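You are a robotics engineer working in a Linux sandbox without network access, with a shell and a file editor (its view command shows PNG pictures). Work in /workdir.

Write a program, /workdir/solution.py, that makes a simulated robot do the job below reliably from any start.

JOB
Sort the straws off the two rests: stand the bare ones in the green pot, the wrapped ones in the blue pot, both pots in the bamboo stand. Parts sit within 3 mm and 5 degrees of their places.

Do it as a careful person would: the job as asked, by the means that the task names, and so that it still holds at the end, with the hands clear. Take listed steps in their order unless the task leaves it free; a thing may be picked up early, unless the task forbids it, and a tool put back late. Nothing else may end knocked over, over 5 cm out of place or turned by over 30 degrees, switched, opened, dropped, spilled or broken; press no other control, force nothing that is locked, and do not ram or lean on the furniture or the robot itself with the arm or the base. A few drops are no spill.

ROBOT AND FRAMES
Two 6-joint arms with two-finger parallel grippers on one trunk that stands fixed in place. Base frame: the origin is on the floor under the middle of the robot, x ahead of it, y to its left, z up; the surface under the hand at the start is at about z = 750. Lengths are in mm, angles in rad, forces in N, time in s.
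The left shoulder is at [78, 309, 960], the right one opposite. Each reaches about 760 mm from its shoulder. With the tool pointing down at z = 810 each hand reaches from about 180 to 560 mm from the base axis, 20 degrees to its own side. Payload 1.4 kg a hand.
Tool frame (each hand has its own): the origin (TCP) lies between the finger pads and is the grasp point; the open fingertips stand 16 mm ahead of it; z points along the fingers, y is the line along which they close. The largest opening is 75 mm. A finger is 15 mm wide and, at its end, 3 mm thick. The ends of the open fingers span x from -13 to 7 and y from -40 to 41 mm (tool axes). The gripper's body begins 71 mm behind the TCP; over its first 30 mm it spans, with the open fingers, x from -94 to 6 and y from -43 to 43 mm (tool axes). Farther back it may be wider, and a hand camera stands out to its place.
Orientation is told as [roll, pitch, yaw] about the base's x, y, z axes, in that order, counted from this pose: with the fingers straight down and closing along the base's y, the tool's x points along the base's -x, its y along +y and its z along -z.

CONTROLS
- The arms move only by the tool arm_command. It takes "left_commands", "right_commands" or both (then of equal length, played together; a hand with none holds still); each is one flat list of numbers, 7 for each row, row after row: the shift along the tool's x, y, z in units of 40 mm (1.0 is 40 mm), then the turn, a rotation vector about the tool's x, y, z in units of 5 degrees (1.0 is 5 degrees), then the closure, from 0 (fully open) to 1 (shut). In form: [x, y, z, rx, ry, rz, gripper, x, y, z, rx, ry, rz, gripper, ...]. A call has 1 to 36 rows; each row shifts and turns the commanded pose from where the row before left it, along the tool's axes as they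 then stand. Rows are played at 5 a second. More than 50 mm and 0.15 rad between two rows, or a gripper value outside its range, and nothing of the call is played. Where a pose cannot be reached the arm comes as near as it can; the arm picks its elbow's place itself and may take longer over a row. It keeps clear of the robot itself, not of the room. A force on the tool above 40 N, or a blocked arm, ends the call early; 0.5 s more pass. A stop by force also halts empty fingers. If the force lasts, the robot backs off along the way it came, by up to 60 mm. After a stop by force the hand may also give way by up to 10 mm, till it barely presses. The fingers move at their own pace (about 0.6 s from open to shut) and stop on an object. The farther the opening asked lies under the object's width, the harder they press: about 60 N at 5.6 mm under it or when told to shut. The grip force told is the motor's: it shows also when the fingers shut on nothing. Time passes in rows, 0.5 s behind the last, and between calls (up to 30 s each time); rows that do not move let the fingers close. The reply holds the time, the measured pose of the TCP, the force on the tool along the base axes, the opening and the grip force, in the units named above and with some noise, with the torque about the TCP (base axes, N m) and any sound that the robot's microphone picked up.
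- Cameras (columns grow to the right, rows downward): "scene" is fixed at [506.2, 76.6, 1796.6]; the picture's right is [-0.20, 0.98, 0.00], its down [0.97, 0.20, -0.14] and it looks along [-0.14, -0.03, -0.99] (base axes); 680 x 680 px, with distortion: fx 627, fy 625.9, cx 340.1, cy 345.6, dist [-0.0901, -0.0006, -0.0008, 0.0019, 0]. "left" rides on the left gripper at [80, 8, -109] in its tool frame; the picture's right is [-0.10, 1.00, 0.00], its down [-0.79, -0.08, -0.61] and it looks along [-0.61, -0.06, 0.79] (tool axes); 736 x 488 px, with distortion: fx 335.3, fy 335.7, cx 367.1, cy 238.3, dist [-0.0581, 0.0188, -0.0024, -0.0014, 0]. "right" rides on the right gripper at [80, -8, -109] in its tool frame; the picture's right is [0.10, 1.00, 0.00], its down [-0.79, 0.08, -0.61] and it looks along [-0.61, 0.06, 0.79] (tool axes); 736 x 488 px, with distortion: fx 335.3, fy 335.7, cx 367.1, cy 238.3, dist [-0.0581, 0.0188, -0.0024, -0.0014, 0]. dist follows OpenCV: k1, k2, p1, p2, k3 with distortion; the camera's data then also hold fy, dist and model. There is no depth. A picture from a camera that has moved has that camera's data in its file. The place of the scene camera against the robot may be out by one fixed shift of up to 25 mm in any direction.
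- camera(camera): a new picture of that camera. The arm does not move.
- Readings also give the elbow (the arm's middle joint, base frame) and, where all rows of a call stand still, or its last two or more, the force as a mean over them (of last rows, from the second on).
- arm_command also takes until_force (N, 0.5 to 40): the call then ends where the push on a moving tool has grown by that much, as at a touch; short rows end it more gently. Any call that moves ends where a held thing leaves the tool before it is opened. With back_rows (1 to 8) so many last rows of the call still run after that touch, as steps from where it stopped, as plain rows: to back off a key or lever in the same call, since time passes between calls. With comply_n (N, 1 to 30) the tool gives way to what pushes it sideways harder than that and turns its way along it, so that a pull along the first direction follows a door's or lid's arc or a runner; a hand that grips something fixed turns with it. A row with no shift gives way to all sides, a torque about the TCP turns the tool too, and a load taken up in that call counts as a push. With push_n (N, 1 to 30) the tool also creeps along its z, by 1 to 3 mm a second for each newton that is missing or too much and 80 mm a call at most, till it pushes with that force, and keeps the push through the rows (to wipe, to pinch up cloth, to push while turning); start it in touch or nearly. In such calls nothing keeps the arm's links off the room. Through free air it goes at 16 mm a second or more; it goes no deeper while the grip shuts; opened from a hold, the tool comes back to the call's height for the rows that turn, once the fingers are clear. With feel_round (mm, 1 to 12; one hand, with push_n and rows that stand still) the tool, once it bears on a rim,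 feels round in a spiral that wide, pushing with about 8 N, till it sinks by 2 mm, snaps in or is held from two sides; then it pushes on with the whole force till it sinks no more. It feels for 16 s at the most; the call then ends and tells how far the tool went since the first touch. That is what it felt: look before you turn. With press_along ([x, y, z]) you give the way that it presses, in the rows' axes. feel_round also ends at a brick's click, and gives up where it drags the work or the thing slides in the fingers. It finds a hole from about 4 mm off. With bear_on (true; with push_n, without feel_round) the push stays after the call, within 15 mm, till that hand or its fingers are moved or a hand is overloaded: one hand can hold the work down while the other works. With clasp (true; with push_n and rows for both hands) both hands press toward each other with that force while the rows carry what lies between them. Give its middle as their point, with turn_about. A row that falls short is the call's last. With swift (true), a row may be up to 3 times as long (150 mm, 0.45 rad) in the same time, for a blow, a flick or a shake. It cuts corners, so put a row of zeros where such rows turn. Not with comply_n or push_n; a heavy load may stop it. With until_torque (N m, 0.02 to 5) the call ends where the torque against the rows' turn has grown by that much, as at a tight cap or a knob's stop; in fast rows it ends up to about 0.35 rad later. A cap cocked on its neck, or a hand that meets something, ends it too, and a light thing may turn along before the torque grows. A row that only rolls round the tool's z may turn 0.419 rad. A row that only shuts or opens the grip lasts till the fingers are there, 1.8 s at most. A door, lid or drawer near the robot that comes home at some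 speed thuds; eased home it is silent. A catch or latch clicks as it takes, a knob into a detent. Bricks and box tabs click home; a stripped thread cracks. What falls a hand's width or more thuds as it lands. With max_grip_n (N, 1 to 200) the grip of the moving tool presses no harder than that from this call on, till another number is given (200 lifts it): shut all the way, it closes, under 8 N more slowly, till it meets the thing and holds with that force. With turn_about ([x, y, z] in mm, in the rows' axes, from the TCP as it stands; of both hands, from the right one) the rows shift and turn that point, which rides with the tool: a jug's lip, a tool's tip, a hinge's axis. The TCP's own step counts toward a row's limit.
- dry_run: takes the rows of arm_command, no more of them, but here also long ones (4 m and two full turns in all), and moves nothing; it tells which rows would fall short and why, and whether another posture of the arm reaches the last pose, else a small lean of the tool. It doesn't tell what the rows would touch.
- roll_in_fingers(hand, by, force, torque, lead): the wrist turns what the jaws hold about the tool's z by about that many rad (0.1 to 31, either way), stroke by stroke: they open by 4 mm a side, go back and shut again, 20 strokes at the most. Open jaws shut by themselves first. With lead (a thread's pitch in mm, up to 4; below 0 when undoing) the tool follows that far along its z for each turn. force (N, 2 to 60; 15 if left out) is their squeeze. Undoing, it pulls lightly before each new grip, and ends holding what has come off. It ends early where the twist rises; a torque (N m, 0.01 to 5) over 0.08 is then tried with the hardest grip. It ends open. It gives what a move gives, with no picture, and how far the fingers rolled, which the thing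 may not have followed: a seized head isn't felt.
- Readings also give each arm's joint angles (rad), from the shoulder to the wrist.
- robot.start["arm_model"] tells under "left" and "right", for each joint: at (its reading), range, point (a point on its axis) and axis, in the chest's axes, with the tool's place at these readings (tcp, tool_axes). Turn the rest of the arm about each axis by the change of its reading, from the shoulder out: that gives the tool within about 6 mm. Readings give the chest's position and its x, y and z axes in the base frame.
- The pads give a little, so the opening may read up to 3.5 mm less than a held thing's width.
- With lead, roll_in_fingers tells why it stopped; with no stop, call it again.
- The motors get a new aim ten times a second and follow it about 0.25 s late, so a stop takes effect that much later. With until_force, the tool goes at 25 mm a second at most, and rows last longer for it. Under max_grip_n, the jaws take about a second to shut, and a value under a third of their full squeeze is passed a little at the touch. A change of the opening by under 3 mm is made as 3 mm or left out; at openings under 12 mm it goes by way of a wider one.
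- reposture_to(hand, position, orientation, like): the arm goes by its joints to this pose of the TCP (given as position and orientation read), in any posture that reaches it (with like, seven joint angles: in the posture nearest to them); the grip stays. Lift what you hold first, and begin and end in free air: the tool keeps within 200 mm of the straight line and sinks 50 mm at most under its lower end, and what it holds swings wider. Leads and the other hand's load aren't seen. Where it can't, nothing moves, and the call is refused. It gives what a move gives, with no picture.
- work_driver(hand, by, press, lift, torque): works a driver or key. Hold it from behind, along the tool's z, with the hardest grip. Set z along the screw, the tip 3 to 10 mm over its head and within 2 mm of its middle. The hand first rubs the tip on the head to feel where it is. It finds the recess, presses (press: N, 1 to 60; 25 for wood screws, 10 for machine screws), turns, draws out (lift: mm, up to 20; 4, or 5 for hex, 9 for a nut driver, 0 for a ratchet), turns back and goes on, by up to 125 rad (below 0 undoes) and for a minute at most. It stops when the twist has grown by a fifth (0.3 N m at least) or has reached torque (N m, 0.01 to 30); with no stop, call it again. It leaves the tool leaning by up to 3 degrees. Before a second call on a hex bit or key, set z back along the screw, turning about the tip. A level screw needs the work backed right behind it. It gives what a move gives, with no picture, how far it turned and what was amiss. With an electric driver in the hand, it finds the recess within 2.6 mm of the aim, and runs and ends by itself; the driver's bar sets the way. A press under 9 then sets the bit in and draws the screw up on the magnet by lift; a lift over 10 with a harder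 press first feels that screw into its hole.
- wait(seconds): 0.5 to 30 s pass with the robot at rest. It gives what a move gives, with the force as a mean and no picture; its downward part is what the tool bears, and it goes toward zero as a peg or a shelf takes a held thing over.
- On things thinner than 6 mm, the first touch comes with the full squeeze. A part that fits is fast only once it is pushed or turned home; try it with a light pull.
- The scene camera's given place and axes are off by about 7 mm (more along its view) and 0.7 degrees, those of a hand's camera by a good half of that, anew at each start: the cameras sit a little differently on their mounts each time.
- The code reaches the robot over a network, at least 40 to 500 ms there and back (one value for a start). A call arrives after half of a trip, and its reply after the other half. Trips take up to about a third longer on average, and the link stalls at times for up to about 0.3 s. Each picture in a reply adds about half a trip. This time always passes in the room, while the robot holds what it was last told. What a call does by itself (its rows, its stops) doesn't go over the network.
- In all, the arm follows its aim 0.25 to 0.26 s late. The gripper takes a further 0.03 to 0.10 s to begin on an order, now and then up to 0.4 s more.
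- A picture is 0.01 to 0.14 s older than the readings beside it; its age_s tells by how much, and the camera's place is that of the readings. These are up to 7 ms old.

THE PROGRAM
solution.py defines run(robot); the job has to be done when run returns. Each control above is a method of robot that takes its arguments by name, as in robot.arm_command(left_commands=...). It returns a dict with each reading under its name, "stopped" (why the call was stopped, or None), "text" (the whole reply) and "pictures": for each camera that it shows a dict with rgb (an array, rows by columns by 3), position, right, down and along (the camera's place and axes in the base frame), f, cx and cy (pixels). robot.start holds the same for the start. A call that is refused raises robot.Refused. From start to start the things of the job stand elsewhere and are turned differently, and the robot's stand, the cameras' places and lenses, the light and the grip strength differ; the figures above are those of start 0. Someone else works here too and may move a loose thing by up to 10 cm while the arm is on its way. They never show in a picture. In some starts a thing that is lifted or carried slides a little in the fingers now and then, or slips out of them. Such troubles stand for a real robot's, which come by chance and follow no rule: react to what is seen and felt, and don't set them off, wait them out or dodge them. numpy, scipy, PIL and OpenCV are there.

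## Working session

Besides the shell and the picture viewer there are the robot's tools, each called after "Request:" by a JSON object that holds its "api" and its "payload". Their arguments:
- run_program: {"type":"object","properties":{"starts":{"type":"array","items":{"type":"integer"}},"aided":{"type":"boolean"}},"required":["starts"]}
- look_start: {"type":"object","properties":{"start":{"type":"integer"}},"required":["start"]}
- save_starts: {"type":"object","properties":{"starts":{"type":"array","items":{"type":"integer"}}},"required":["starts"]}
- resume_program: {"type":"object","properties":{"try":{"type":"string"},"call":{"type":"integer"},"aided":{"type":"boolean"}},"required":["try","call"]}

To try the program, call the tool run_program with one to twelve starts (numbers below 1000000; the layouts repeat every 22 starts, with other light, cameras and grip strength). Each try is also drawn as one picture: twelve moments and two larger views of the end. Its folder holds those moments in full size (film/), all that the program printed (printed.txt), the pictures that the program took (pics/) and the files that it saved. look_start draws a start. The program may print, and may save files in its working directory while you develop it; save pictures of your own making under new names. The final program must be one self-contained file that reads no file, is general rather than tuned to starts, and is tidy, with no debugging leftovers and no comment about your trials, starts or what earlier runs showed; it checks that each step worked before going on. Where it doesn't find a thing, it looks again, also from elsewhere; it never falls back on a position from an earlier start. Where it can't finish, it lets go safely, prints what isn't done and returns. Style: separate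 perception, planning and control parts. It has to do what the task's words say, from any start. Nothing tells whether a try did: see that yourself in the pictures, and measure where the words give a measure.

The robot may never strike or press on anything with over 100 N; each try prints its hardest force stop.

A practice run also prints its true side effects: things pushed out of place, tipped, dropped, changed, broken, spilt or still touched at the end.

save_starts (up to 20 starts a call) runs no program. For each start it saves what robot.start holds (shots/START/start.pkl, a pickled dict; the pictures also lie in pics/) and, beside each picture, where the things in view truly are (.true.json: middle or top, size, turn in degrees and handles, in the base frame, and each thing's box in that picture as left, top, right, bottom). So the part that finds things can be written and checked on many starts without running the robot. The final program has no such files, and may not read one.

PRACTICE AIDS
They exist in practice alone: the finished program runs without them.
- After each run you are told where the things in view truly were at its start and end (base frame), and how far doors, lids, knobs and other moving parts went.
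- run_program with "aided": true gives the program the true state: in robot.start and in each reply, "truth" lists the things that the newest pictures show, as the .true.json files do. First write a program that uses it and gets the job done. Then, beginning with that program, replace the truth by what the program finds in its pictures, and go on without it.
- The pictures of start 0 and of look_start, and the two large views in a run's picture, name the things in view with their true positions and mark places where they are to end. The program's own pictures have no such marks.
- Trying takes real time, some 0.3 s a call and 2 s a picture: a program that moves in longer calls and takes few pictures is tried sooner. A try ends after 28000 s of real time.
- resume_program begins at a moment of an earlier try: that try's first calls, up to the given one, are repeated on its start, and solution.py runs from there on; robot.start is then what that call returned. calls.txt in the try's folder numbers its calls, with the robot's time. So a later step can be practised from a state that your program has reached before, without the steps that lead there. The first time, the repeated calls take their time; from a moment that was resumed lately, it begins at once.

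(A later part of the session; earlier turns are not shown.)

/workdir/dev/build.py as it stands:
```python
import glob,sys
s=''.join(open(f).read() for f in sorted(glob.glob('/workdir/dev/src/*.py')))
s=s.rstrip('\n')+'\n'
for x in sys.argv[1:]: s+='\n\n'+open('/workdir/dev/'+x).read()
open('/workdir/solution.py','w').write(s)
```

Request:
{"api": "resume_program", "payload": {"try": "023_start212", "call": 362, "aided": true}}

```text
start 212: the program ran to its end; ended at 703 s after 9 calls; force stops 0; side effects: none; picture: runs/026_start212/film.png
truly, at the start (base frame, mm): green paper pot middle [643.0, -100.0, 824.0], turned -30.0 degrees; bare straw middle [478.0, 282.0, 771.0], turned -85.0 degrees; bare straw middle [463.0, 374.0, 771.0], turned -85.0 degrees; bare straw middle [470.0, -249.0, 771.0], turned -102.0 degrees; bare straw middle [450.0, -340.0, 771.0], turned -102.0 degrees; bare straw middle [473.0, 219.0, 771.0], turned -85.0 degrees; bare straw middle [473.0, -281.0, 771.0], turned -102.0 degrees; bare straw middle [461.0, 311.0, 771.0], turned -85.0 degrees; blue paper pot middle [621.0, 52.0, 824.0], turned 13.0 degrees; sleeved straw middle [471.0, 343.0, 772.0], turned -85.0 degrees; sleeved straw middle [458.0, -373.0, 772.0], turned -102.0 degrees; sleeved straw middle [473.0, 250.0, 772.0], turned -85.0 degrees; sleeved straw middle [491.0, -221.0, 772.0], turned -102.0 degrees; sleeved straw middle [467.0, -311.0, 772.0], turned -102.0 degrees; straw rest middle [470.0, 297.0, 761.0], turned -85.0 degrees; straw rest middle [467.0, -296.0, 761.0], turned -102.0 degrees
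truly, at the end (base frame, mm): green paper pot middle [445.0, -43.0, 832.0], turned 1.0 degrees; bare straw middle [449.0, -29.0, 859.0], turned -90.0 degrees; bare straw middle [439.0, -28.0, 857.0], turned -75.0 degrees; bare straw middle [458.0, -34.0, 858.0], turned -23.0 degrees; bare straw middle [462.0, -25.0, 860.0], turned -42.0 degrees; bare straw middle [448.0, -36.0, 862.0], turned -96.0 degrees; bare straw middle [447.0, -21.0, 859.0], turned -93.0 degrees; bare straw middle [432.0, -28.0, 857.0], turned -86.0 degrees; blue paper pot middle [444.0, 83.0, 832.0], turned 17.0 degrees; sleeved straw middle [468.0, 70.0, 870.0], turned -108.0 degrees; sleeved straw middle [460.0, 97.0, 866.0], turned -42.0 degrees; sleeved straw middle [462.0, 65.0, 870.0], turned -102.0 degrees; sleeved straw middle [462.0, 89.0, 866.0], turned -22.0 degrees; sleeved straw middle [464.0, 82.0, 866.0], turned -54.0 degrees; straw rest middle [467.0, -296.0, 761.0], turned -102.0 degrees; straw rest middle [470.0, 297.0, 761.0], turned -84.0 degrees
left [('green', [445, -43, 832]), ('bare ', [449, -29, 859]), ('bare ', [439, -28, 857]), ('bare ', [458, -34, 858]), ('bare ', [462, -25, 860]), ('bare ', [448, -36, 862]), ('bare ', [447, -21, 859]), ('bare ', [432, -28, 857])]
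the left arm has no free way
right [('green', [445, -43, 832]), ('bare ', [449, -29, 859]), ('bare ', [439, -28, 857]), ('bare ', [458, -34, 858]), ('bare ', [462, -25, 860]), ('bare ', [448, -36, 862]), ('bare ', [447, -21, 859]), ('bare ', [432, -28, 857])]
the right arm has no free way
```

```bash
cd /workdir/dev; python build.py harness.py
```

```text
(no output)
```

Request:
{"api": "run_program", "payload": {"starts": [217,218,219,220,221,222,223,224,225,226,227,228]}}

```text
start 217: the program ran to its end; ended at 812 s after 383 calls; force stops 0; side effects: none; picture: runs/027_start217/film.png
truly, at the start (base frame, mm): green paper pot middle [516.0, -146.0, 824.0], turned -170.0 degrees; bare straw middle [391.0, 179.0, 771.0], turned -90.0 degrees; bare straw middle [385.0, 272.0, 771.0], turned -90.0 degrees; bare straw middle [365.0, -348.0, 771.0], turned -76.0 degrees; bare straw middle [388.0, -438.0, 771.0], turned -76.0 degrees; bare straw middle [381.0, 117.0, 771.0], turned -90.0 degrees; bare straw middle [382.0, -376.0, 771.0], turned -76.0 degrees; bare straw middle [377.0, 210.0, 771.0], turned -90.0 degrees; blue paper pot middle [489.0, -12.0, 824.0], turned 123.0 degrees; sleeved straw middle [391.0, 241.0, 772.0], turned -90.0 degrees; sleeved straw middle [409.0, -465.0, 772.0], turned -76.0 degrees; sleeved straw middle [384.0, 148.0, 772.0], turned -90.0 degrees; sleeved straw middle [372.0, -314.0, 772.0], turned -76.0 degrees; sleeved straw middle [390.0, -406.0, 772.0], turned -76.0 degrees; bamboo stand middle [345.0, -80.0, 765.0], turned -90.0 degrees; straw rest middle [383.0, -391.0, 761.0], turned -76.0 degrees
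truly, at the end (base frame, mm): green paper pot middle [345.0, -143.0, 832.0], turned -135.0 degrees; bare straw middle [361.0, -135.0, 857.0], turned -89.0 degrees; bare straw middle [364.0, -149.0, 857.0], turned -74.0 degrees; bare straw middle [358.0, -120.0, 861.0], turned -42.0 degrees; bare straw middle [350.0, -123.0, 859.0], turned -34.0 degrees; bare straw middle [354.0, -136.0, 858.0], turned -87.0 degrees; bare straw middle [341.0, -120.0, 860.0], turned -42.0 degrees; bare straw middle [361.0, -143.0, 856.0], turned -84.0 degrees; blue paper pot middle [345.0, -16.0, 832.0], turned 101.0 degrees; sleeved straw middle [360.0, -35.0, 870.0], turned -149.0 degrees; sleeved straw middle [362.0, -10.0, 866.0], turned -84.0 degrees; sleeved straw middle [340.0, -37.0, 866.0], turned -151.0 degrees; sleeved straw middle [368.0, -21.0, 869.0], turned -82.0 degrees; sleeved straw middle [365.0, -28.0, 868.0], turned -76.0 degrees; straw rest middle [383.0, -391.0, 761.0], turned -76.0 degrees
Done.

start 218: the program ran to its end; ended at 923 s after 394 calls; force stops 0; side effects: none; picture: runs/027_start218/film.png
truly, at the start (base frame, mm): green paper pot middle [623.0, -221.0, 824.0], turned -164.0 degrees; bare straw middle [494.0, 133.0, 771.0], turned -85.0 degrees; bare straw middle [481.0, 225.0, 771.0], turned -85.0 degrees; bare straw middle [453.0, -403.0, 771.0], turned -99.0 degrees; bare straw middle [438.0, -494.0, 771.0], turned -99.0 degrees; bare straw middle [489.0, 70.0, 771.0], turned -85.0 degrees; bare straw middle [458.0, -435.0, 771.0], turned -99.0 degrees; bare straw middle [478.0, 163.0, 771.0], turned -85.0 degrees; blue paper pot middle [616.0, -109.0, 824.0], turned 1.0 degrees; sleeved straw middle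 [489.0, 195.0, 772.0], turned -85.0 degrees; sleeved straw middle [448.0, -527.0, 772.0], turned -99.0 degrees; sleeved straw middle [489.0, 101.0, 772.0], turned -85.0 degrees; sleeved straw middle [472.0, -374.0, 772.0], turned -99.0 degrees; sleeved straw middle [453.0, -465.0, 772.0], turned -99.0 degrees; straw rest middle [453.0, -450.0, 761.0], turned -99.0 degrees; bamboo stand middle [445.0, -130.0, 765.0], turned -90.0 degrees
truly, at the end (base frame, mm): green paper pot middle [445.0, -193.0, 832.0], turned 147.0 degrees; bare straw middle [427.0, -203.0, 857.0], turned 174.0 degrees; bare straw middle [439.0, -167.0, 861.0], turned 174.0 degrees; bare straw middle [469.0, -190.0, 860.0], turned -130.0 degrees; bare straw middle [454.0, -204.0, 856.0], turned -131.0 degrees; bare straw middle [429.0, -187.0, 857.0], turned -179.0 degrees; bare straw middle [464.0, -200.0, 859.0], turned -130.0 degrees; bare straw middle [427.0, -171.0, 862.0], turned 156.0 degrees; blue paper pot middle [445.0, -68.0, 832.0], turned -5.0 degrees; sleeved straw middle [459.0, -82.0, 866.0], turned -148.0 degrees; sleeved straw middle [464.0, -71.0, 865.0], turned -78.0 degrees; sleeved straw middle [458.0, -75.0, 867.0], turned -118.0 degrees; sleeved straw middle [471.0, -65.0, 870.0], turned -94.0 degrees; sleeved straw middle [457.0, -90.0, 868.0], turned -73.0 degrees; straw rest middle [453.0, -450.0, 761.0], turned -99.0 degrees
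Done.

start 219: the program ran to its end; ended at 700 s after 374 calls; force stops 0; side effects: none; picture: runs/027_start219/film.png
truly, at the start (base frame, mm): green paper pot middle [648.0, -99.0, 824.0], turned 165.0 degrees; bare straw middle [458.0, 199.0, 771.0], turned -91.0 degrees; bare straw middle [452.0, 292.0, 771.0], turned -91.0 degrees; bare straw middle [485.0, -277.0, 771.0], turned -83.0 degrees; bare straw middle [496.0, -370.0, 771.0], turned -83.0 degrees; bare straw middle [446.0, 137.0, 772.0], turned -91.0 degrees; bare straw middle [498.0, -307.0, 771.0], turned -83.0 degrees; bare straw middle [444.0, 230.0, 771.0], turned -91.0 degrees; blue paper pot middle [680.0, 35.0, 824.0], turned 110.0 degrees; sleeved straw middle [457.0, 261.0, 772.0], turned -91.0 degrees; sleeved straw middle [514.0, -399.0, 772.0], turned -83.0 degrees; sleeved straw middle [450.0, 168.0, 772.0], turned -91.0 degrees; sleeved straw middle [496.0, -245.0, 772.0], turned -83.0 degrees; sleeved straw middle [502.0, -338.0, 772.0], turned -83.0 degrees; bamboo stand middle [445.0, -30.0, 765.0], turned -90.0 degrees; straw rest middle [451.0, 214.0, 761.0], turned -91.0 degrees
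truly, at the end (base frame, mm): green paper pot middle [445.0, -93.0, 832.0], turned -169.0 degrees; bare straw middle [463.0, -89.0, 857.0], turned -92.0 degrees; bare straw middle [472.0, -91.0, 861.0], turned -92.0 degrees; bare straw middle [462.0, -81.0, 859.0], turned -53.0 degrees; bare straw middle [455.0, -84.0, 858.0], turned -49.0 degrees; bare straw middle [454.0, -77.0, 858.0], turned -95.0 degrees; bare straw middle [441.0, -74.0, 857.0], turned -53.0 degrees; bare straw middle [449.0, -72.0, 858.0], turned -107.0 degrees; blue paper pot middle [444.0, 33.0, 832.0], turned 90.0 degrees; sleeved straw middle [451.0, 51.0, 866.0], turned -139.0 degrees; sleeved straw middle [422.0, 34.0, 868.0], turned -88.0 degrees; sleeved straw middle [460.0, 50.0, 868.0], turned -127.0 degrees; sleeved straw middle [419.0, 26.0, 870.0], turned -99.0 degrees; sleeved straw middle [426.0, 42.0, 866.0], turned -80.0 degrees; straw rest middle [497.0, -323.0, 761.0], turned -83.0 degrees
Done.

start 220: the program ran to its end; ended at 774 s after 372 calls; force stops 0; side effects: none; picture: runs/027_start220/film.png
truly, at the start (base frame, mm): green paper pot middle [578.0, -66.0, 824.0], turned 13.0 degrees; bare straw middle [428.0, 243.0, 771.0], turned -88.0 degrees; bare straw middle [418.0, 336.0, 771.0], turned -88.0 degrees; bare straw middle [465.0, -221.0, 771.0], turned -101.0 degrees; bare straw middle [447.0, -312.0, 771.0], turned -101.0 degrees; bare straw middle [420.0, 181.0, 772.0], turned -88.0 degrees; bare straw middle [469.0, -253.0, 771.0], turned -101.0 degrees; bare straw middle [413.0, 273.0, 771.0], turned -88.0 degrees; blue paper pot middle [633.0, 70.0, 824.0], turned -74.0 degrees; sleeved straw middle [425.0, 305.0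, 772.0], turned -88.0 degrees; sleeved straw middle [456.0, -346.0, 772.0], turned -101.0 degrees; sleeved straw middle [422.0, 212.0, 772.0], turned -88.0 degrees; sleeved straw middle [486.0, -194.0, 772.0], turned -101.0 degrees; sleeved straw middle [463.0, -284.0, 772.0], turned -101.0 degrees; straw rest middle [463.0, -268.0, 761.0], turned -101.0 degrees; bamboo stand middle [445.0, 20.0, 765.0], turned -90.0 degrees
truly, at the end (base frame, mm): green paper pot middle [445.0, -42.0, 832.0], turned 31.0 degrees; bare straw middle [461.0, -56.0, 859.0], turned -114.0 degrees; bare straw middle [470.0, -40.0, 861.0], turned -107.0 degrees; bare straw middle [454.0, -31.0, 856.0], turned -45.0 degrees; bare straw middle [445.0, -19.0, 859.0], turned -43.0 degrees; bare straw middle [463.0, -45.0, 857.0], turned -117.0 degrees; bare straw middle [450.0, -25.0, 858.0], turned -43.0 degrees; bare straw middle [449.0, -62.0, 858.0], turned -101.0 degrees; blue paper pot middle [444.0, 82.0, 832.0], turned -81.0 degrees; sleeved straw middle [463.0, 77.0, 866.0], turned -126.0 degrees; sleeved straw middle [420.0, 73.0, 870.0], turned -78.0 degrees; sleeved straw middle [449.0, 71.0, 870.0], turned -115.0 degrees; sleeved straw middle [447.0, 62.0, 867.0], turned -64.0 degrees; sleeved straw middle [426.0, 68.0, 868.0], turned -85.0 degrees; straw rest middle [421.0, 258.0, 761.0], turned -88.0 degrees; straw rest middle [463.0, -268.0, 761.0], turned -101.0 degrees
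Done.

start 221: the program ran to its end; ended at 863 s after 404 calls; force stops 0; side effects: none; picture: runs/027_start221/film.png
truly, at the start (base frame, mm): green paper pot middle [686.0, -57.0, 824.0], turned 60.0 degrees; bare straw middle [424.0, 193.0, 771.0], turned -89.0 degrees; bare straw middle [416.0, 286.0, 771.0], turned -89.0 degrees; bare straw middle [471.0, -308.0, 771.0], turned -75.0 degrees; bare straw middle [495.0, -397.0, 771.0], turned -75.0 degrees; bare straw middle [415.0, 131.0, 772.0], turned -89.0 degrees; bare straw middle [488.0, -335.0, 771.0], turned -75.0 degrees; bare straw middle [409.0, 224.0, 771.0], turned -89.0 degrees; blue paper pot middle [633.0, 74.0, 824.0], turned 47.0 degrees; sleeved straw middle [422.0, 255.0, 772.0], turned -89.0 degrees; sleeved straw middle [517.0, -423.0, 772.0], turned -75.0 degrees; sleeved straw middle [417.0, 162.0, 772.0], turned -89.0 degrees; sleeved straw middle [477.0, -274.0, 772.0], turned -75.0 degrees; sleeved straw middle [497.0, -365.0, 772.0], turned -75.0 degrees; bamboo stand middle [445.0, -30.0, 765.0], turned -90.0 degrees; straw rest middle [417.0, 208.0, 761.0], turned -89.0 degrees
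truly, at the end (base frame, mm): green paper pot middle [445.0, -93.0, 832.0], turned 67.0 degrees; bare straw middle [426.0, -82.0, 861.0], turned -111.0 degrees; bare straw middle [419.0, -83.0, 862.0], turned -110.0 degrees; bare straw middle [461.0, -80.0, 859.0], turned -58.0 degrees; bare straw middle [454.0, -86.0, 857.0], turned -73.0 degrees; bare straw middle [422.0, -96.0, 858.0], turned -118.0 degrees; bare straw middle [463.0, -88.0, 858.0], turned -58.0 degrees; bare straw middle [425.0, -75.0, 861.0], turned -108.0 degrees; blue paper pot middle [444.0, 31.0, 832.0], turned 27.0 degrees; sleeved straw middle [454.0, 14.0, 866.0], turned -135.0 degrees; sleeved straw middle [465.0, 32.0, 867.0], turned -74.0 degrees; sleeved straw middle [456.0, 22.0, 866.0], turned -136.0 degrees; sleeved straw middle [438.0, 58.0, 870.0], turned -73.0 degrees; sleeved straw middle [461.0, 48.0, 869.0], turned -77.0 degrees; straw rest middle [490.0, -351.0, 761.0], turned -75.0 degrees
Done.

start 222: the program ran to its end; ended at 785 s after 358 calls; force stops 0; side effects: none; picture: runs/027_start222/film.png
truly, at the start (base frame, mm): green paper pot middle [569.0, -91.0, 824.0], turned 127.0 degrees; bare straw middle [412.0, 224.0, 771.0], turned -89.0 degrees; bare straw middle [405.0, 317.0, 771.0], turned -89.0 degrees; bare straw middle [485.0, -295.0, 771.0], turned -109.0 degrees; bare straw middle [454.0, -382.0, 771.0], turned -109.0 degrees; bare straw middle [402.0, 162.0, 771.0], turned -89.0 degrees; bare straw middle [484.0, -327.0, 771.0], turned -109.0 degrees; bare straw middle [398.0, 255.0, 771.0], turned -89.0 degrees; blue paper pot middle [627.0, 36.0, 824.0], turned -156.0 degrees; sleeved straw middle [411.0,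 286.0, 772.0], turned -89.0 degrees; sleeved straw middle [458.0, -416.0, 772.0], turned -109.0 degrees; sleeved straw middle [405.0, 193.0, 772.0], turned -89.0 degrees; sleeved straw middle [509.0, -270.0, 772.0], turned -109.0 degrees; sleeved straw middle [474.0, -356.0, 772.0], turned -109.0 degrees; bamboo stand middle [395.0, -30.0, 765.0], turned -90.0 degrees; straw rest middle [406.0, 239.0, 761.0], turned -89.0 degrees
truly, at the end (base frame, mm): green paper pot middle [396.0, -92.0, 832.0], turned 152.0 degrees; bare straw middle [415.0, -109.0, 861.0], turned -100.0 degrees; bare straw middle [404.0, -78.0, 857.0], turned -38.0 degrees; bare straw middle [393.0, -71.0, 859.0], turned -41.0 degrees; bare straw middle [412.0, -100.0, 857.0], turned -97.0 degrees; bare straw middle [400.0, -71.0, 859.0], turned -48.0 degrees; bare straw middle [415.0, -79.0, 858.0], turned -117.0 degrees; blue paper pot middle [395.0, 32.0, 832.0], turned 166.0 degrees; sleeved straw middle [408.0, 15.0, 867.0], turned -149.0 degrees; sleeved straw middle [417.0, 20.0, 869.0], turned -100.0 degrees; sleeved straw middle [391.0, 13.0, 866.0], turned -149.0 degrees; sleeved straw middle [421.0, 32.0, 870.0], turned -131.0 degrees; sleeved straw middle [402.0, 10.0, 867.0], turned -109.0 degrees; straw rest middle [476.0, -341.0, 761.0], turned -109.0 degrees; straw rest middle [406.0, 240.0, 761.0], turned -90.0 degrees
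Done.

start 223: the program ran to its end; ended at 727 s after 360 calls; force stops 0; side effects: none; picture: runs/027_start223/film.png
truly, at the start (base frame, mm): green paper pot middle [563.0, -171.0, 824.0], turned -171.0 degrees; bare straw middle [481.0, 180.0, 771.0], turned -87.0 degrees; bare straw middle [469.0, 272.0, 771.0], turned -87.0 degrees; bare straw middle [424.0, -328.0, 771.0], turned -89.0 degrees; bare straw middle [426.0, -421.0, 771.0], turned -89.0 degrees; bare straw middle [474.0, 117.0, 771.0], turned -87.0 degrees; bare straw middle [434.0, -358.0, 771.0], turned -89.0 degrees; bare straw middle [465.0, 210.0, 771.0], turned -87.0 degrees; blue paper pot middle [695.0, -21.0, 824.0], turned 58.0 degrees; sleeved straw middle [476.0, 242.0, 772.0], turned -87.0 degrees; sleeved straw middle [441.0, -451.0, 772.0], turned -89.0 degrees; sleeved straw middle [475.0, 148.0, 772.0], turned -87.0 degrees; sleeved straw middle [438.0, -296.0, 772.0], turned -89.0 degrees; sleeved straw middle [435.0, -389.0, 772.0], turned -89.0 degrees; straw rest middle [473.0, 195.0, 761.0], turned -87.0 degrees; straw rest middle [432.0, -374.0, 761.0], turned -89.0 degrees
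truly, at the end (base frame, mm): green paper pot middle [446.0, -143.0, 832.0], turned 148.0 degrees; bare straw middle [426.0, -148.0, 859.0], turned -174.0 degrees; bare straw middle [462.0, -134.0, 857.0], turned 175.0 degrees; bare straw middle [465.0, -155.0, 860.0], turned -116.0 degrees; bare straw middle [458.0, -148.0, 858.0], turned -105.0 degrees; bare straw middle [433.0, -151.0, 856.0], turned -175.0 degrees; bare straw middle [468.0, -143.0, 858.0], turned -117.0 degrees; bare straw middle [435.0, -162.0, 859.0], turned -176.0 degrees; blue paper pot middle [445.0, -17.0, 832.0], turned 30.0 degrees; sleeved straw middle [453.0, -42.0, 870.0], turned -144.0 degrees; sleeved straw middle [432.0, -27.0, 866.0], turned -110.0 degrees; sleeved straw middle [446.0, -41.0, 869.0], turned -142.0 degrees; sleeved straw middle [438.0, -38.0, 867.0], turned -84.0 degrees; sleeved straw middle [425.0, -23.0, 866.0], turned -95.0 degrees; straw rest middle [432.0, -374.0, 761.0], turned -89.0 degrees
Done.

start 224: the program ran to its end; ended at 676 s after 351 calls; force stops 0; side effects: none; picture: runs/027_start224/film.png
truly, at the start (base frame, mm): green paper pot middle [589.0, -145.0, 824.0], turned 82.0 degrees; bare straw middle [429.0, 179.0, 771.0], turned -91.0 degrees; bare straw middle [425.0, 272.0, 771.0], turned -91.0 degrees; bare straw middle [424.0, -357.0, 771.0], turned -90.0 degrees; bare straw middle [423.0, -450.0, 771.0], turned -90.0 degrees; bare straw middle [416.0, 117.0, 771.0], turned -91.0 degrees; bare straw middle [433.0, -388.0, 771.0], turned -90.0 degrees; bare straw middle [415.0, 210.0, 771.0], turned -91.0 degrees; blue paper pot middle [579.0, -26.0, 824.0], turned -92.0 degrees; sleeved straw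 middle [429.0, 241.0, 772.0], turned -91.0 degrees; sleeved straw middle [438.0, -481.0, 772.0], turned -90.0 degrees; sleeved straw middle [420.0, 148.0, 772.0], turned -91.0 degrees; sleeved straw middle [438.0, -326.0, 772.0], turned -90.0 degrees; sleeved straw middle [434.0, -419.0, 772.0], turned -90.0 degrees; bamboo stand middle [395.0, -80.0, 765.0], turned -90.0 degrees; straw rest middle [431.0, -403.0, 761.0], turned -90.0 degrees
truly, at the end (base frame, mm): green paper pot middle [395.0, -143.0, 832.0], turned 105.0 degrees; bare straw middle [368.0, -142.0, 861.0], turned -161.0 degrees; bare straw middle [406.0, -121.0, 860.0], turned -118.0 degrees; bare straw middle [412.0, -146.0, 857.0], turned -46.0 degrees; bare straw middle [412.0, -126.0, 861.0], turned -51.0 degrees; bare straw middle [416.0, -156.0, 860.0], turned -105.0 degrees; bare straw middle [373.0, -152.0, 861.0], turned -46.0 degrees; bare straw middle [391.0, -122.0, 858.0], turned -127.0 degrees; blue paper pot middle [395.0, -17.0, 832.0], turned -94.0 degrees; sleeved straw middle [415.0, -29.0, 868.0], turned -126.0 degrees; sleeved straw middle [411.0, -4.0, 867.0], turned -69.0 degrees; sleeved straw middle [406.0, -28.0, 869.0], turned -124.0 degrees; sleeved straw middle [419.0, -14.0, 869.0], turned -65.0 degrees; sleeved straw middle [391.0, 6.0, 868.0], turned -64.0 degrees; straw rest middle [431.0, -403.0, 761.0], turned -90.0 degrees
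Done.

start 225: the program ran to its end; ended at 750 s after 392 calls; force stops 0; side effects: none; picture: runs/027_start225/film.png
truly, at the start (base frame, mm): green paper pot middle [648.0, -75.0, 824.0], turned 127.0 degrees; bare straw middle [545.0, 234.0, 771.0], turned -93.0 degrees; bare straw middle [544.0, 327.0, 771.0], turned -93.0 degrees; bare straw middle [495.0, -295.0, 771.0], turned -96.0 degrees; bare straw middle [485.0, -388.0, 771.0], turned -96.0 degrees; bare straw middle [531.0, 172.0, 771.0], turned -93.0 degrees; bare straw middle [501.0, -327.0, 771.0], turned -96.0 degrees; bare straw middle [532.0, 265.0, 771.0], turned -93.0 degrees; blue paper pot middle [712.0, 56.0, 824.0], turned -99.0 degrees; sleeved straw middle [547.0, 296.0, 772.0], turned -93.0 degrees; sleeved straw middle [497.0, -420.0, 772.0], turned -96.0 degrees; sleeved straw middle [536.0, 203.0, 772.0], turned -93.0 degrees; sleeved straw middle [513.0, -266.0, 772.0], turned -96.0 degrees; sleeved straw middle [499.0, -358.0, 772.0], turned -96.0 degrees; straw rest middle [540.0, 249.0, 761.0], turned -93.0 degrees; straw rest middle [497.0, -342.0, 761.0], turned -96.0 degrees
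truly, at the end (base frame, mm): green paper pot middle [495.0, -92.0, 832.0], turned 99.0 degrees; bare straw middle [501.0, -102.0, 857.0], turned -154.0 degrees; bare straw middle [490.0, -110.0, 857.0], turned -144.0 degrees; bare straw middle [504.0, -110.0, 858.0], turned -89.0 degrees; bare straw middle [508.0, -105.0, 857.0], turned -107.0 degrees; bare straw middle [496.0, -107.0, 856.0], turned -146.0 degrees; bare straw middle [519.0, -94.0, 860.0], turned -97.0 degrees; bare straw middle [513.0, -99.0, 859.0], turned -140.0 degrees; blue paper pot middle [495.0, 34.0, 832.0], turned -110.0 degrees; sleeved straw middle [515.0, 31.0, 866.0], turned -133.0 degrees; sleeved straw middle [504.0, 50.0, 865.0], turned -87.0 degrees; sleeved straw middle [517.0, 19.0, 870.0], turned -122.0 degrees; sleeved straw middle [485.0, 56.0, 868.0], turned -86.0 degrees; sleeved straw middle [499.0, 57.0, 868.0], turned -85.0 degrees; straw rest middle [497.0, -342.0, 761.0], turned -96.0 degrees
Done.

start 226: the program ran to its end; ended at 917 s after 490 calls; force stops 0; side effects: none; picture: runs/027_start226/film.png
truly, at the start (base frame, mm): green paper pot middle [631.0, -262.0, 824.0], turned 39.0 degrees; bare straw middle [483.0, 135.0, 771.0], turned -92.0 degrees; bare straw middle [480.0, 228.0, 771.0], turned -92.0 degrees; bare straw middle [487.0, -414.0, 771.0], turned -71.0 degrees; bare straw middle [517.0, -502.0, 771.0], turned -71.0 degrees; bare straw middle [470.0, 74.0, 771.0], turned -92.0 degrees; bare straw middle [507.0, -441.0, 771.0], turned -71.0 degrees; bare straw middle [470.0, 167.0, 771.0], turned -92.0 degrees; blue paper pot middle [734.0, -99.0, 824.0], turned 34.0 degrees; sleeved straw middle [484.0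, 197.0, 772.0], turned -92.0 degrees; sleeved straw middle [541.0, -527.0, 772.0], turned -71.0 degrees; sleeved straw middle [474.0, 104.0, 772.0], turned -92.0 degrees; sleeved straw middle [491.0, -380.0, 772.0], turned -71.0 degrees; sleeved straw middle [517.0, -470.0, 772.0], turned -71.0 degrees; straw rest middle [477.0, 151.0, 761.0], turned -92.0 degrees; straw rest middle [509.0, -456.0, 761.0], turned -71.0 degrees
truly, at the end (base frame, mm): green paper pot middle [494.0, -194.0, 832.0], turned 49.0 degrees; bare straw middle [496.0, -216.0, 860.0], turned -126.0 degrees; bare straw middle [508.0, -217.0, 862.0], turned -132.0 degrees; bare straw middle [514.0, -186.0, 859.0], turned -83.0 degrees; bare straw middle [514.0, -202.0, 859.0], turned -82.0 degrees; bare straw middle [484.0, -199.0, 860.0], turned -129.0 degrees; bare straw middle [519.0, -195.0, 861.0], turned -79.0 degrees; bare straw middle [490.0, -211.0, 857.0], turned -137.0 degrees; blue paper pot middle [493.0, -68.0, 832.0], turned 26.0 degrees; sleeved straw middle [478.0, -89.0, 869.0], turned -160.0 degrees; sleeved straw middle [486.0, -43.0, 869.0], turned -80.0 degrees; sleeved straw middle [474.0, -75.0, 866.0], turned -119.0 degrees; sleeved straw middle [514.0, -67.0, 867.0], turned -95.0 degrees; sleeved straw middle [516.0, -75.0, 869.0], turned -98.0 degrees; straw rest middle [509.0, -457.0, 761.0], turned -71.0 degrees
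Done.

start 227: the program ran to its end; ended at 839 s after 429 calls; force stops 0; side effects: none; picture: runs/027_start227/film.png
truly, at the start (base frame, mm): green paper pot middle [541.0, -33.0, 824.0], turned 179.0 degrees; bare straw middle [423.0, 230.0, 771.0], turned -92.0 degrees; bare straw middle [419.0, 323.0, 771.0], turned -92.0 degrees; bare straw middle [461.0, -229.0, 771.0], turned -87.0 degrees; bare straw middle [466.0, -322.0, 771.0], turned -87.0 degrees; bare straw middle [411.0, 168.0, 771.0], turned -92.0 degrees; bare straw middle [472.0, -259.0, 771.0], turned -87.0 degrees; bare straw middle [410.0, 261.0, 771.0], turned -92.0 degrees; blue paper pot middle [553.0, 81.0, 824.0], turned 164.0 degrees; sleeved straw middle [424.0, 292.0, 772.0], turned -92.0 degrees; sleeved straw middle [482.0, -352.0, 772.0], turned -87.0 degrees; sleeved straw middle [415.0, 199.0, 772.0], turned -92.0 degrees; sleeved straw middle [474.0, -197.0, 772.0], turned -87.0 degrees; sleeved straw middle [474.0, -290.0, 772.0], turned -87.0 degrees; bamboo stand middle [395.0, -30.0, 765.0], turned -90.0 degrees; straw rest middle [470.0, -275.0, 761.0], turned -87.0 degrees
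truly, at the end (base frame, mm): green paper pot middle [396.0, -92.0, 832.0], turned 170.0 degrees; bare straw middle [411.0, -106.0, 858.0], turned -142.0 degrees; bare straw middle [414.0, -99.0, 857.0], turned -145.0 degrees; bare straw middle [409.0, -86.0, 856.0], turned -62.0 degrees; bare straw middle [411.0, -75.0, 859.0], turned -84.0 degrees; bare straw middle [406.0, -80.0, 860.0], turned -154.0 degrees; bare straw middle [401.0, -72.0, 858.0], turned -73.0 degrees; bare straw middle [406.0, -111.0, 859.0], turned -136.0 degrees; blue paper pot middle [394.0, 34.0, 832.0], turned 127.0 degrees; sleeved straw middle [404.0, 8.0, 871.0], turned -152.0 degrees; sleeved straw middle [414.0, 32.0, 866.0], turned -132.0 degrees; sleeved straw middle [408.0, 27.0, 868.0], turned -168.0 degrees; sleeved straw middle [400.0, 18.0, 867.0], turned -118.0 degrees; sleeved straw middle [409.0, 18.0, 867.0], turned -128.0 degrees; straw rest middle [417.0, 245.0, 761.0], turned -92.0 degrees; straw rest middle [470.0, -275.0, 761.0], turned -87.0 degrees
Done.

start 228: the program ran to its end; ended at 732 s after 383 calls; force stops 0; side effects: none; picture: runs/027_start228/film.png
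truly, at the start (base frame, mm): green paper pot middle [665.0, -51.0, 824.0], turned 24.0 degrees; bare straw middle [494.0, 283.0, 771.0], turned -85.0 degrees; bare straw middle [480.0, 375.0, 771.0], turned -85.0 degrees; bare straw middle [480.0, -223.0, 771.0], turned -97.0 degrees; bare straw middle [469.0, -315.0, 771.0], turned -97.0 degrees; bare straw middle [489.0, 220.0, 771.0], turned -85.0 degrees; bare straw middle [486.0, -255.0, 771.0], turned -97.0 degrees; bare straw middle [478.0, 312.0, 771.0], turned -85.0 degrees; blue paper pot middle [625.0, 118.0, 824.0], turned -59.0 degrees; sleeved straw middle [488.0, 344.0, 772.0], turned -85.0 degrees; sleeved straw middle [480.0, -348.0, 772.0], turned -97.0 degrees; sleeved straw middle [489.0, 251.0, 772.0], turned -85.0 degrees; sleeved straw middle [499.0, -194.0, 772.0], turned -97.0 degrees; sleeved straw middle [483.0, -286.0, 772.0], turned -97.0 degrees; straw rest middle [487.0, 297.0, 761.0], turned -85.0 degrees; straw rest middle [482.0, -270.0, 761.0], turned -97.0 degrees
truly, at the end (base frame, mm): green paper pot middle [445.0, -44.0, 832.0], turned 49.0 degrees; bare straw middle [462.0, -54.0, 858.0], turned -91.0 degrees; bare straw middle [461.0, -62.0, 860.0], turned -98.0 degrees; bare straw middle [458.0, -30.0, 857.0], turned -25.0 degrees; bare straw middle [466.0, -29.0, 861.0], turned -40.0 degrees; bare straw middle [460.0, -47.0, 856.0], turned -86.0 degrees; bare straw middle [442.0, -25.0, 857.0], turned -44.0 degrees; bare straw middle [455.0, -66.0, 859.0], turned -105.0 degrees; blue paper pot middle [443.0, 83.0, 832.0], turned -69.0 degrees; sleeved straw middle [460.0, 62.0, 870.0], turned -119.0 degrees; sleeved straw middle [424.0, 75.0, 866.0], turned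 -60.0 degrees; sleeved straw middle [443.0, 62.0, 867.0], turned -104.0 degrees; sleeved straw middle [431.0, 70.0, 865.0], turned -66.0 degrees; sleeved straw middle [452.0, 62.0, 868.0], turned -57.0 degrees; straw rest middle [482.0, -270.0, 761.0], turned -97.0 degrees; straw rest middle [487.0, 297.0, 761.0], turned -85.0 degrees
Done.
```

```bash
cd /workdir/dev; ./sum.sh 027; python audit.py 027 8; cat src/2_models.py
```

```text
== 027_start217: Done. | cpu 126 calls 383
   rb38 rb38 rb38 lb38 lb38 lb38 lb38 lw38 lw38 rw38 rw38 rw38 Pgr Pbl 
 placed [ 0.1 -0.4 0.2]; placed [-0.2 1.7 0.3];
== 027_start218: Done. | cpu 111 calls 394
   Pgr lb38 lb44 lb50 lb56 rb38 rb38 rb44 rw44 rw50 rw62 lw50 lw62 Pgr Pbl 
 placed [ 0.9 -0.9 0.1]; placed [-0.4 -0.2 0.2]; placed [ 0.6 -0.1 0.1];
== 027_start219: Done. | cpu 97 calls 374
   lb38 lb38 lb38 lb44 rb38 rb44 rb44 rw56 rw56 rw56 lw44 lw50 Pgr Pbl 
 placed [ 0.5 -0.2 0.3]; placed [-0.4 0.9 0.3];
== 027_start220: Done. | cpu 108 calls 372
   lb38 lb38 lb38 lb38 rb38 rb38 rb38 rw44 rw44 rw56 lw38 lw38 Pgr Pbl 
 placed [0.7 0.3 0.3]; placed [-0. 0.2 0.2];
== 027_start221: Done. | cpu 116 calls 404
   lb38 lb38 lb38 lb38 rb38 rb38 rb44 rw50 rw56 rw62 lw38 lw44R lw44 Pgr Pbl 
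 placed [ 0.3 -0.2 0.3]; placed [-0.8 -0.8 0. ];
== 027_start222: Done. | cpu 101 calls 358
   lb38 lb38 lb38 lb38 rb38 rb38 rb38 rw44 rw44 rw56 lw38 lw38 Pgr Pbl 
 placed [1. 0.1 0. ]; placed [ 0.6 -0.8 0.3];
== 027_start223: Done. | cpu 111 calls 360
   rb68 rb38 rb68 lb38 lb38 lb38 lb44 lw50 lw56 rw38 rw38 rw44 Pgr Pbl 
 placed [0.4 0.1 0.2]; placed [-0.1 0.6 0.1];
== 027_start224: Done. | cpu 102 calls 351
   lb38 lb38 lb38 lb38 rb38 rb38 rb38 rw38 rw38 rw44 lw38 lw38 Pgr Pbl 
 placed [ 0.5 -1.3 0.2]; placed [0.1 0. 0.2];
== 027_start225: Done. | cpu 112 calls 392
   rb38 rb38 rb38 lb56 lb50 lb56 lb56 lw62 lw56 lw68 rw50 rw50 rw50 Pgr Pbl 
 placed [0.3 0.4 0.3]; placed [0.6 1. 0.2];
== 027_start226: Done. | cpu 125 calls 490
   Pbr Pgr lb44 lb50 lb50 lb56 rb38 rb44 rb44R rb44 rw44 rw62 lw50 lw62 rw44R rw44 Pgr Pbl 
 placed [-1.2 -0.7 1.1]; placed [1. 0.4 0.5]; placed [-1. -1.4 0.3]; placed [-1.1 -0.1 0.3];
== 027_start227: Done. | cpu 127 calls 429
   lb38 lb38 lb38 rb38 rb38 rb38 lb44R lb44 lw38 rw44 rw44 rw44 lw44R lw44 Pgr Pbl 
 placed [1.1 0. 0.5]; placed [-1.1 1.4 0.4];
== 027_start228: Done. | cpu 100 calls 383
   rb38 rb38 rb38 lb50 lb50 lb50 lb50 lw56 lw56 rw50 rw50 rw56 Pgr Pbl 
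 placed [ 0.4 -0.9 0.4]; placed [-1. 0.3 0.1];
027_start217 318r:-5 fing-green pot; 359l:-1 fing-blue pot
027_start218 
027_start219 312r:6 fing-green pot
027_start220 309r:-1 fing-green pot
027_start221 106l:6 body-blue pot; 107l:6 body-blue pot; 108l:7 body-blue pot; 110l:8 body-blue pot; 111l:7 body-blue pot; 112l:7 body-blue pot; 339r:5 fing-green pot
027_start222 299r:3 fing-green pot; 337l:6 fing-blue pot
027_start223 341l:6 fing-blue pot
027_start224 290r:5 fing-green pot; 330l:6 fing-blue pot
027_start225 
027_start226 49r:-8 fing-blue pot; 84r:-9 fing-green pot; 465l:5 fing-blue pot
027_start227 365r:4 fing-green pot; 407l:1 fing-blue pot
027_start228 319r:5 fing-green pot; 364l:5 fing-blue pot
# ============================================================================
# Models of the things: their solids, and the edges that they show in a picture
# ============================================================================

GREY, WHITE, GREEN, BLUE, EITHER = range(5)  # picture channels for edges; in the last, either side may be the brighter


def edge_rows(points, tangents, brighter, channel):
    """One row for each edge point: place, direction, way to the brighter side, channel."""
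    columns = [np.broadcast_to(column, points.shape) for column in (points, tangents, brighter)]
    return np.hstack(columns + [np.full((len(points), 1), channel)])


def line_edge(start, end, count, brighter, channel=GREY):
    start, end = np.array(start, float), np.array(end, float)
    points = start + (np.arange(count)[:, None] + 0.5) / count * (end - start)
    return edge_rows(points, unit(end - start), np.array(brighter, float), channel)


def arc_edge(centre, radius, angles, outward, upward, channel=GREY):
    out = ring(1.0, 0.0, angles)
    return edge_rows(centre + radius * out, np.cross(UP, out), outward * out + upward * UP, channel)


class Body:
    """Something rigid whose pose in its parent's frame is estimated."""

    size = 6
    parts = ()
    slack = 0.1  # how much thicker or thinner than its model it may look
    SURE = 0.85  # the share of its edges that the scene camera finds as long as it has not moved
    NEAR_MISSES = ()  # shifts along its x at which many of its edges would seem to fit as well

    def __init__(self, name, state, parent=None):
        self.name, self.state, self.parent = name, state, parent

    @property
    def pose(self):
        return self.state if self.parent is None else self.parent.pose @ self.state

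    @property
    def place(self):
        return self.pose[:3, 3]

    @property
    def axis(self):
        return self.pose[:3, 2]

    def lineage(self):
        return [self] + ([] if self.parent is None else self.parent.lineage())

    def moved(self, state, step):
        pose = shift(*(state[:3, 3] + step[3:]))
        pose[:3, :3] = Rotation.from_rotvec(step[:3]).as_matrix() @ state[:3, :3]
        return pose

    def motion(self):
        """The body's turn and shift, along the world's axes, for a unit step of each of its unknowns."""
        return np.eye(6) if self.parent is None else np.kron(np.eye(2), self.parent.pose[:3, :3])

    def edges(self, eye):
        return np.zeros((0, 10))

    def distance(self, points):
        local = apply(inverse(self.pose), points)
        return np.min([part.distance(local) for part in self.parts], axis=0)


class Stand(Body):
    """The bamboo block; x runs along it."""

    HALF_LENGTH, HALF_WIDTH, HEIGHT = 124.9, 51.8, 30.0
    HOLE_OFFSET, HOLE_RADIUS, HOLE_FLOOR = 62.4, 32.4, 8.0
    PATTERN_HEIGHT, PATTERN_TURNS = HEIGHT, np.arange(0, 180, 4) * DEG
    parts = (Convex(box((-HALF_LENGTH, HALF_LENGTH), (-HALF_WIDTH, HALF_WIDTH), (0, HEIGHT))),)

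    def holes(self):
        """Middles of the two holes' floors, from right to left."""
        holes = apply(self.pose, [[way * self.HOLE_OFFSET, 0, self.HOLE_FLOOR] for way in (-1, 1)])
        return holes[np.argsort(holes[:, 1])]

    def edges(self, eye):
        x, y, z = self.HALF_LENGTH, self.HALF_WIDTH, self.HEIGHT
        rows = []
        for way in (-1, 1):
            rows += [line_edge([5 - x, way * y, z], [x - 5, way * y, z], 24, [0, -way, 0]),
                     line_edge([way * x, 5 - y, z], [way * x, y - 5, z], 12, [-way, 0, 0]),
                     arc_edge([way * self.HOLE_OFFSET, 0, z], self.HOLE_RADIUS, np.arange(24) * np.pi / 12, 1, 0)]
        return np.vstack(rows)

    @classmethod
    def pattern(cls, x, y):
        """Brightness from above, and where it counts."""
        outside = np.maximum(abs(x) - cls.HALF_LENGTH, abs(y) - cls.HALF_WIDTH)
        hole = np.hypot(abs(x) - cls.HOLE_OFFSET, y) < cls.HOLE_RADIUS
        return (outside < 0) * (1 - 0.45 * hole), outside < 14


class Rest(Body):
    """A plate with two notched ribs; the straws lie along its y."""

    HALF_X, HALF_Y, PLATE = 94.9, 84.9, 5.7
    RIB_OFFSET, RIB_HALF, RIB_TOP = 65.0, 3.9, 22.0
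    NOTCHES, STRAW_HEIGHT = 31.0 * (np.arange(6) - 2.5), 21.8
    PATTERN_HEIGHT, PATTERN_TURNS = 10.0, np.arange(0, 180, 4) * DEG
    NEAR_MISSES = (16, -16, 31, -31, 8, -8, 23, -23)
    parts = (Convex(box((-HALF_X, HALF_X), (-HALF_Y, HALF_Y), (0, PLATE))),
             Convex(box((-HALF_X, HALF_X), (RIB_OFFSET - RIB_HALF, RIB_OFFSET + RIB_HALF), (0, RIB_TOP))),
             Convex(box((-HALF_X, HALF_X), (-RIB_OFFSET - RIB_HALF, RIB_HALF - RIB_OFFSET), (0, RIB_TOP))))

    def notch_pose(self, notch, drawn=0.0):
        """The pose in the rest of a straw that lies in that notch, shifted along itself."""
        return shift(notch, drawn, self.STRAW_HEIGHT) @ turn("x", np.pi / 2)

    def edges(self, eye):
        x, y, z = self.HALF_X, self.HALF_Y, self.PLATE
        rows = []
        for way in (-1, 1):
            if way * eye[0] < x:
                rows.append(line_edge([way * x, -50, z], [way * x, 50, z], 10, [-way, 0, 0]))
            if way * eye[1] < y + 0.3 * eye[2]:
                rows.append(line_edge([8 - x, way * y, z], [x - 8, way * y, z], 22, [0, -way, 0]))
            for tooth, flank in itertools.product(self.NOTCHES[1:] - 15.5, (-1, 1)):
                rib = way * self.RIB_OFFSET + flank * self.RIB_HALF
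                rows.append(line_edge([tooth - 7, rib, self.RIB_TOP], [tooth + 7, rib, self.RIB_TOP], 2, [0, -flank, 0]))
        points = np.vstack(rows)
        shaded = self.parts[1].blocks(points[:, :3], eye, 1.5) | self.parts[2].blocks(points[:, :3], eye, 1.5)
        return points[~shaded | (points[:, 2] > z)]

    @classmethod
    def pattern(cls, x, y):
        outside = np.maximum(abs(x) - cls.HALF_X, abs(y) - cls.HALF_Y)
        notch = abs(x[..., None] - cls.NOTCHES).min(-1) < 8
        rib = abs(abs(y) - cls.RIB_OFFSET) < cls.RIB_HALF
        return (outside < 0) * (1 + 0.4 * rib), (outside < 14) & ~notch


class Pot(Body):
    """A tapered paper pot; its origin is the middle of its foot."""

    FOOT_RADIUS, TOP_RADIUS, RIM_RADIUS, HEIGHT, FLOOR = 28.06, 40.2, 41.2, 148.4, 4.0
    BAND, SURE = (9.4, 135.7), 0.5
    PATTERN_HEIGHT, PATTERN_TURNS = HEIGHT, (0.0,)
    parts = (Convex(rings((FOOT_RADIUS, 0), (RIM_RADIUS, HEIGHT))),)

    def __init__(self, name, state, parent=None):
        super().__init__(name, state, parent)
        self.colour, self.straws = None, []
        self.tried, self.sets = False, 0
        self.squeeze = 1.0  # how far a grip flattens it along its y

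    @property
    def slack(self):
        return 0.3 if self.parent is None else 1.5

    @classmethod
    def radius(cls, height):
        return cls.FOOT_RADIUS + (cls.TOP_RADIUS - cls.FOOT_RADIUS) * height / cls.HEIGHT

    def edges(self, eye):
        scale = np.array([1, self.squeeze, 1])
        eye = eye / scale
        facing, ratio = bearing(eye), self.radius(eye[2]) / np.hypot(eye[0], eye[1])
        rows = [np.zeros((0, 10))]
        if self.colour is not None and ratio < 0.7:
            half, count = np.arccos(ratio), min(int(18 * np.hypot(*unit(eye)[:2])), 14)
            for out in ring(1.0, 0.0, facing + np.array([-half, half])):
                low, high = (out * self.radius(z) + z * UP for z in (15, 128))
                rows.append(line_edge(low, high, count, -out, self.colour))
            angles = facing + np.linspace(-0.7, 0.7, 10) * half
            for height, upward in zip(self.BAND, (1, -1)):
                if abs(eye[2] - height) < 2 * np.hypot(eye[0], eye[1]):
                    rows.append(arc_edge(height * UP, self.radius(height), angles, 0, upward, self.colour))
        if eye[2] > self.HEIGHT + 30:
            angles = facing + np.pi + np.linspace(-1, 1, 32) * (1.3 if eye[2] < 600 else 3.04)
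            rows.append(arc_edge(self.HEIGHT * UP, self.RIM_RADIUS, angles, -1, 0, WHITE))
        return np.vstack(rows) * np.r_[scale, np.ones(7)]

    @classmethod
    def pattern(cls, x, y):
        outside = np.hypot(x, y) - cls.RIM_RADIUS
        return (outside < 0) * (1 + 0.5 * (outside > -5)), (outside < 12) & (outside > -18)


class Sheaf(Body):
    """The room that straws standing in a pot may take up above its rim."""

    def __init__(self, pot, *newcomers):
        super().__init__("sheaf", pot.pose)
        self.top = pot.FLOOR + max(2 * straw.half for straw in [*pot.straws, *newcomers])
        radius = pot.RIM_RADIUS + 0.36 * (self.top - pot.HEIGHT)
        self.parts = (Convex(rings((pot.RIM_RADIUS, pot.HEIGHT), (radius, self.top - 12), (radius - 8, self.top))),)


class Straw(Body):
    """A bare (black) or wrapped (white) straw along its own z."""

    def __init__(self, wrapped, state, parent=None):
        super().__init__("wrapped straw" if wrapped else "bare straw", state, parent)
        self.wrapped, self.tries = wrapped, 0
        # It is brighter or darker than its ground, and can be told from it at some least contrast.
        self.sign, self.channel, self.contrast = (1, WHITE, 25) if wrapped else (-1, GREY, 8)
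        self.radius, self.half, self.slack = (3.9, 110.0, 0.6) if wrapped else (3.4, 100.0, 0.3)
        self.parts = (Convex(rings((self.radius, -self.half), (self.radius, self.half))),)

    def ends(self):
        return apply(self.pose, [-self.half * UP, self.half * UP])

    def beside(self, points, lengths=1.0):
        """Which points lie on the straw or in its shadow, if it were that many times as long."""
        local = apply(inverse(self.pose), points)
        return (np.hypot(local[..., 0], local[..., 1]) < 15) & (abs(local[..., 2]) < lengths * self.half)

    def edges(self, eye):
        across = unit(np.cross(UP, eye))
        reach = 56 if isinstance(self.parent, Rest) and not self.wrapped else self.half - 14
        count = int(reach / np.clip(np.linalg.norm(eye) / 80, 3, 5))
        channel = EITHER if self.wrapped and isinstance(self.parent, Hand) else self.channel  # white is dark against lamps
        return np.vstack([line_edge(out * self.radius - reach * UP, out * self.radius + reach * UP,
                                    count, -self.sign * out, channel) for out in (across, -across)])


class Fingers(Body):
    """The outline of the fully open fingers, from which a hand camera's mount is measured."""

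    # Stretches of one finger's outline (x, y beyond its pad, z), points on each, way to the background.
    OUTLINE = (((5.4, -0.2, 14.7), (5.8, 2.7, 15.4), 2, (0, 0, 1)),
               ((5.8, 2.7, 15.4), (5.9, 7.6, -12.0), 8, (0, 1, 0)),
               ((5.9, 7.6, -12.0), (6.0, 22.1, -46.9), 12, (0, 1, 0)),
               ((1.0, 0.1, 15.2), (-5.4, 0.1, 14.8), 2, (0, -1, 0)),
               ((-5.4, 0.1, 14.8), (-19.4, 0.2, -0.7), 8, (0, -1, 0)),
               ((-19.4, 0.2, -0.7), (-49.2, 2.4, -32.6), 8, (0, -1, 0)))

    def edges(self, eye):
        pad = np.array([0, FULL_OPENING / 2, 0])
        return np.vstack([line_edge((pad + start) * mirror, (pad + end) * mirror, count, mirror * way)
                          for start, end, count, way in self.OUTLINE
                          for mirror in np.array([[1, 1, 1], [1, -1, 1]])])


class Hand(Body):
    """A gripper on its arm; the unknowns are the errors of the arm's readings."""

    size = len(ERROR_SPREAD)
    # One finger in two convex pieces (x, y beyond its pad, z).
    FINGER = (np.vstack([box((6.5, -8), (0, 3), (16,)), box((6.5, -31), (0, 8), (-12,))]),
              np.vstack([box((6.5, -31), (0, 8), (-12,)), box((6.5, -52), (0, 17), (-33,)),
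                         box((6.5, -92), (0, 26), (-54, -66))]))
    BODY = Convex(box((8, -96), (-52, 52), (-55, -82)))
    MOTORS = Convex(box((-12, -76), (-32, 32), (-82, -200)))
    LENS = Convex(apply(shift(80, 0, -109) @ turn("y", -37.6 * DEG), box((-12, 12), (-21, 21), (-22, 1))))
    STALK = Convex(box((-12, 80), (-12, 12), (-124, -112)))
    UPPER_ARM = Convex(box((-40, 40), (-45, 45), (-30, 300)))
    FOREARM = Convex(box((-35, 285), (-45, 45), (-35, 100)))
    WRIST = Convex(box((-45, 45), (-45, 45), (-110, 35)))
    WRIST_MOTOR = Convex(box((30, 92), (-31, 31), (-105, -43)))

    def __init__(self, name):
        super().__init__(name, NO_ERROR)
        self.side, self.joints, self.opening, self.grip = SIDE[name], None, FULL_OPENING, 0.0

    @property
    def pose(self):
        return arm_frames(self.side, self.joints, self.state)[3]

    @property
    def parts(self):
        return self.fingers(self.opening) + [self.BODY, self.MOTORS, self.LENS, self.STALK]

    @classmethod
    def fingers(cls, opening):
        return [Convex((piece + [0, opening / 2, 0]) * [1, way, 1]) for piece in cls.FINGER for way in (1, -1)]

    def links(self, joints):
        """The arm's links, each as a pose and a solid."""
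        shoulder, elbow, wrist, _ = arm_frames(self.side, joints, self.state)
        return [(shoulder, self.UPPER_ARM), (elbow, self.FOREARM), (wrist, self.WRIST), (wrist, self.WRIST_MOTOR)]

    def moved(self, state, step):
        return state + step

    def motion(self):
        pose, steps = self.pose, np.diag(ERROR_SPREAD * 1e-3)
        twists = [to_twist(inverse(pose) @ arm_frames(self.side, self.joints, self.state + step)[3]) for step in steps]
        return np.kron(np.eye(2), pose[:3, :3]) @ np.transpose(twists) / np.diag(steps)
```

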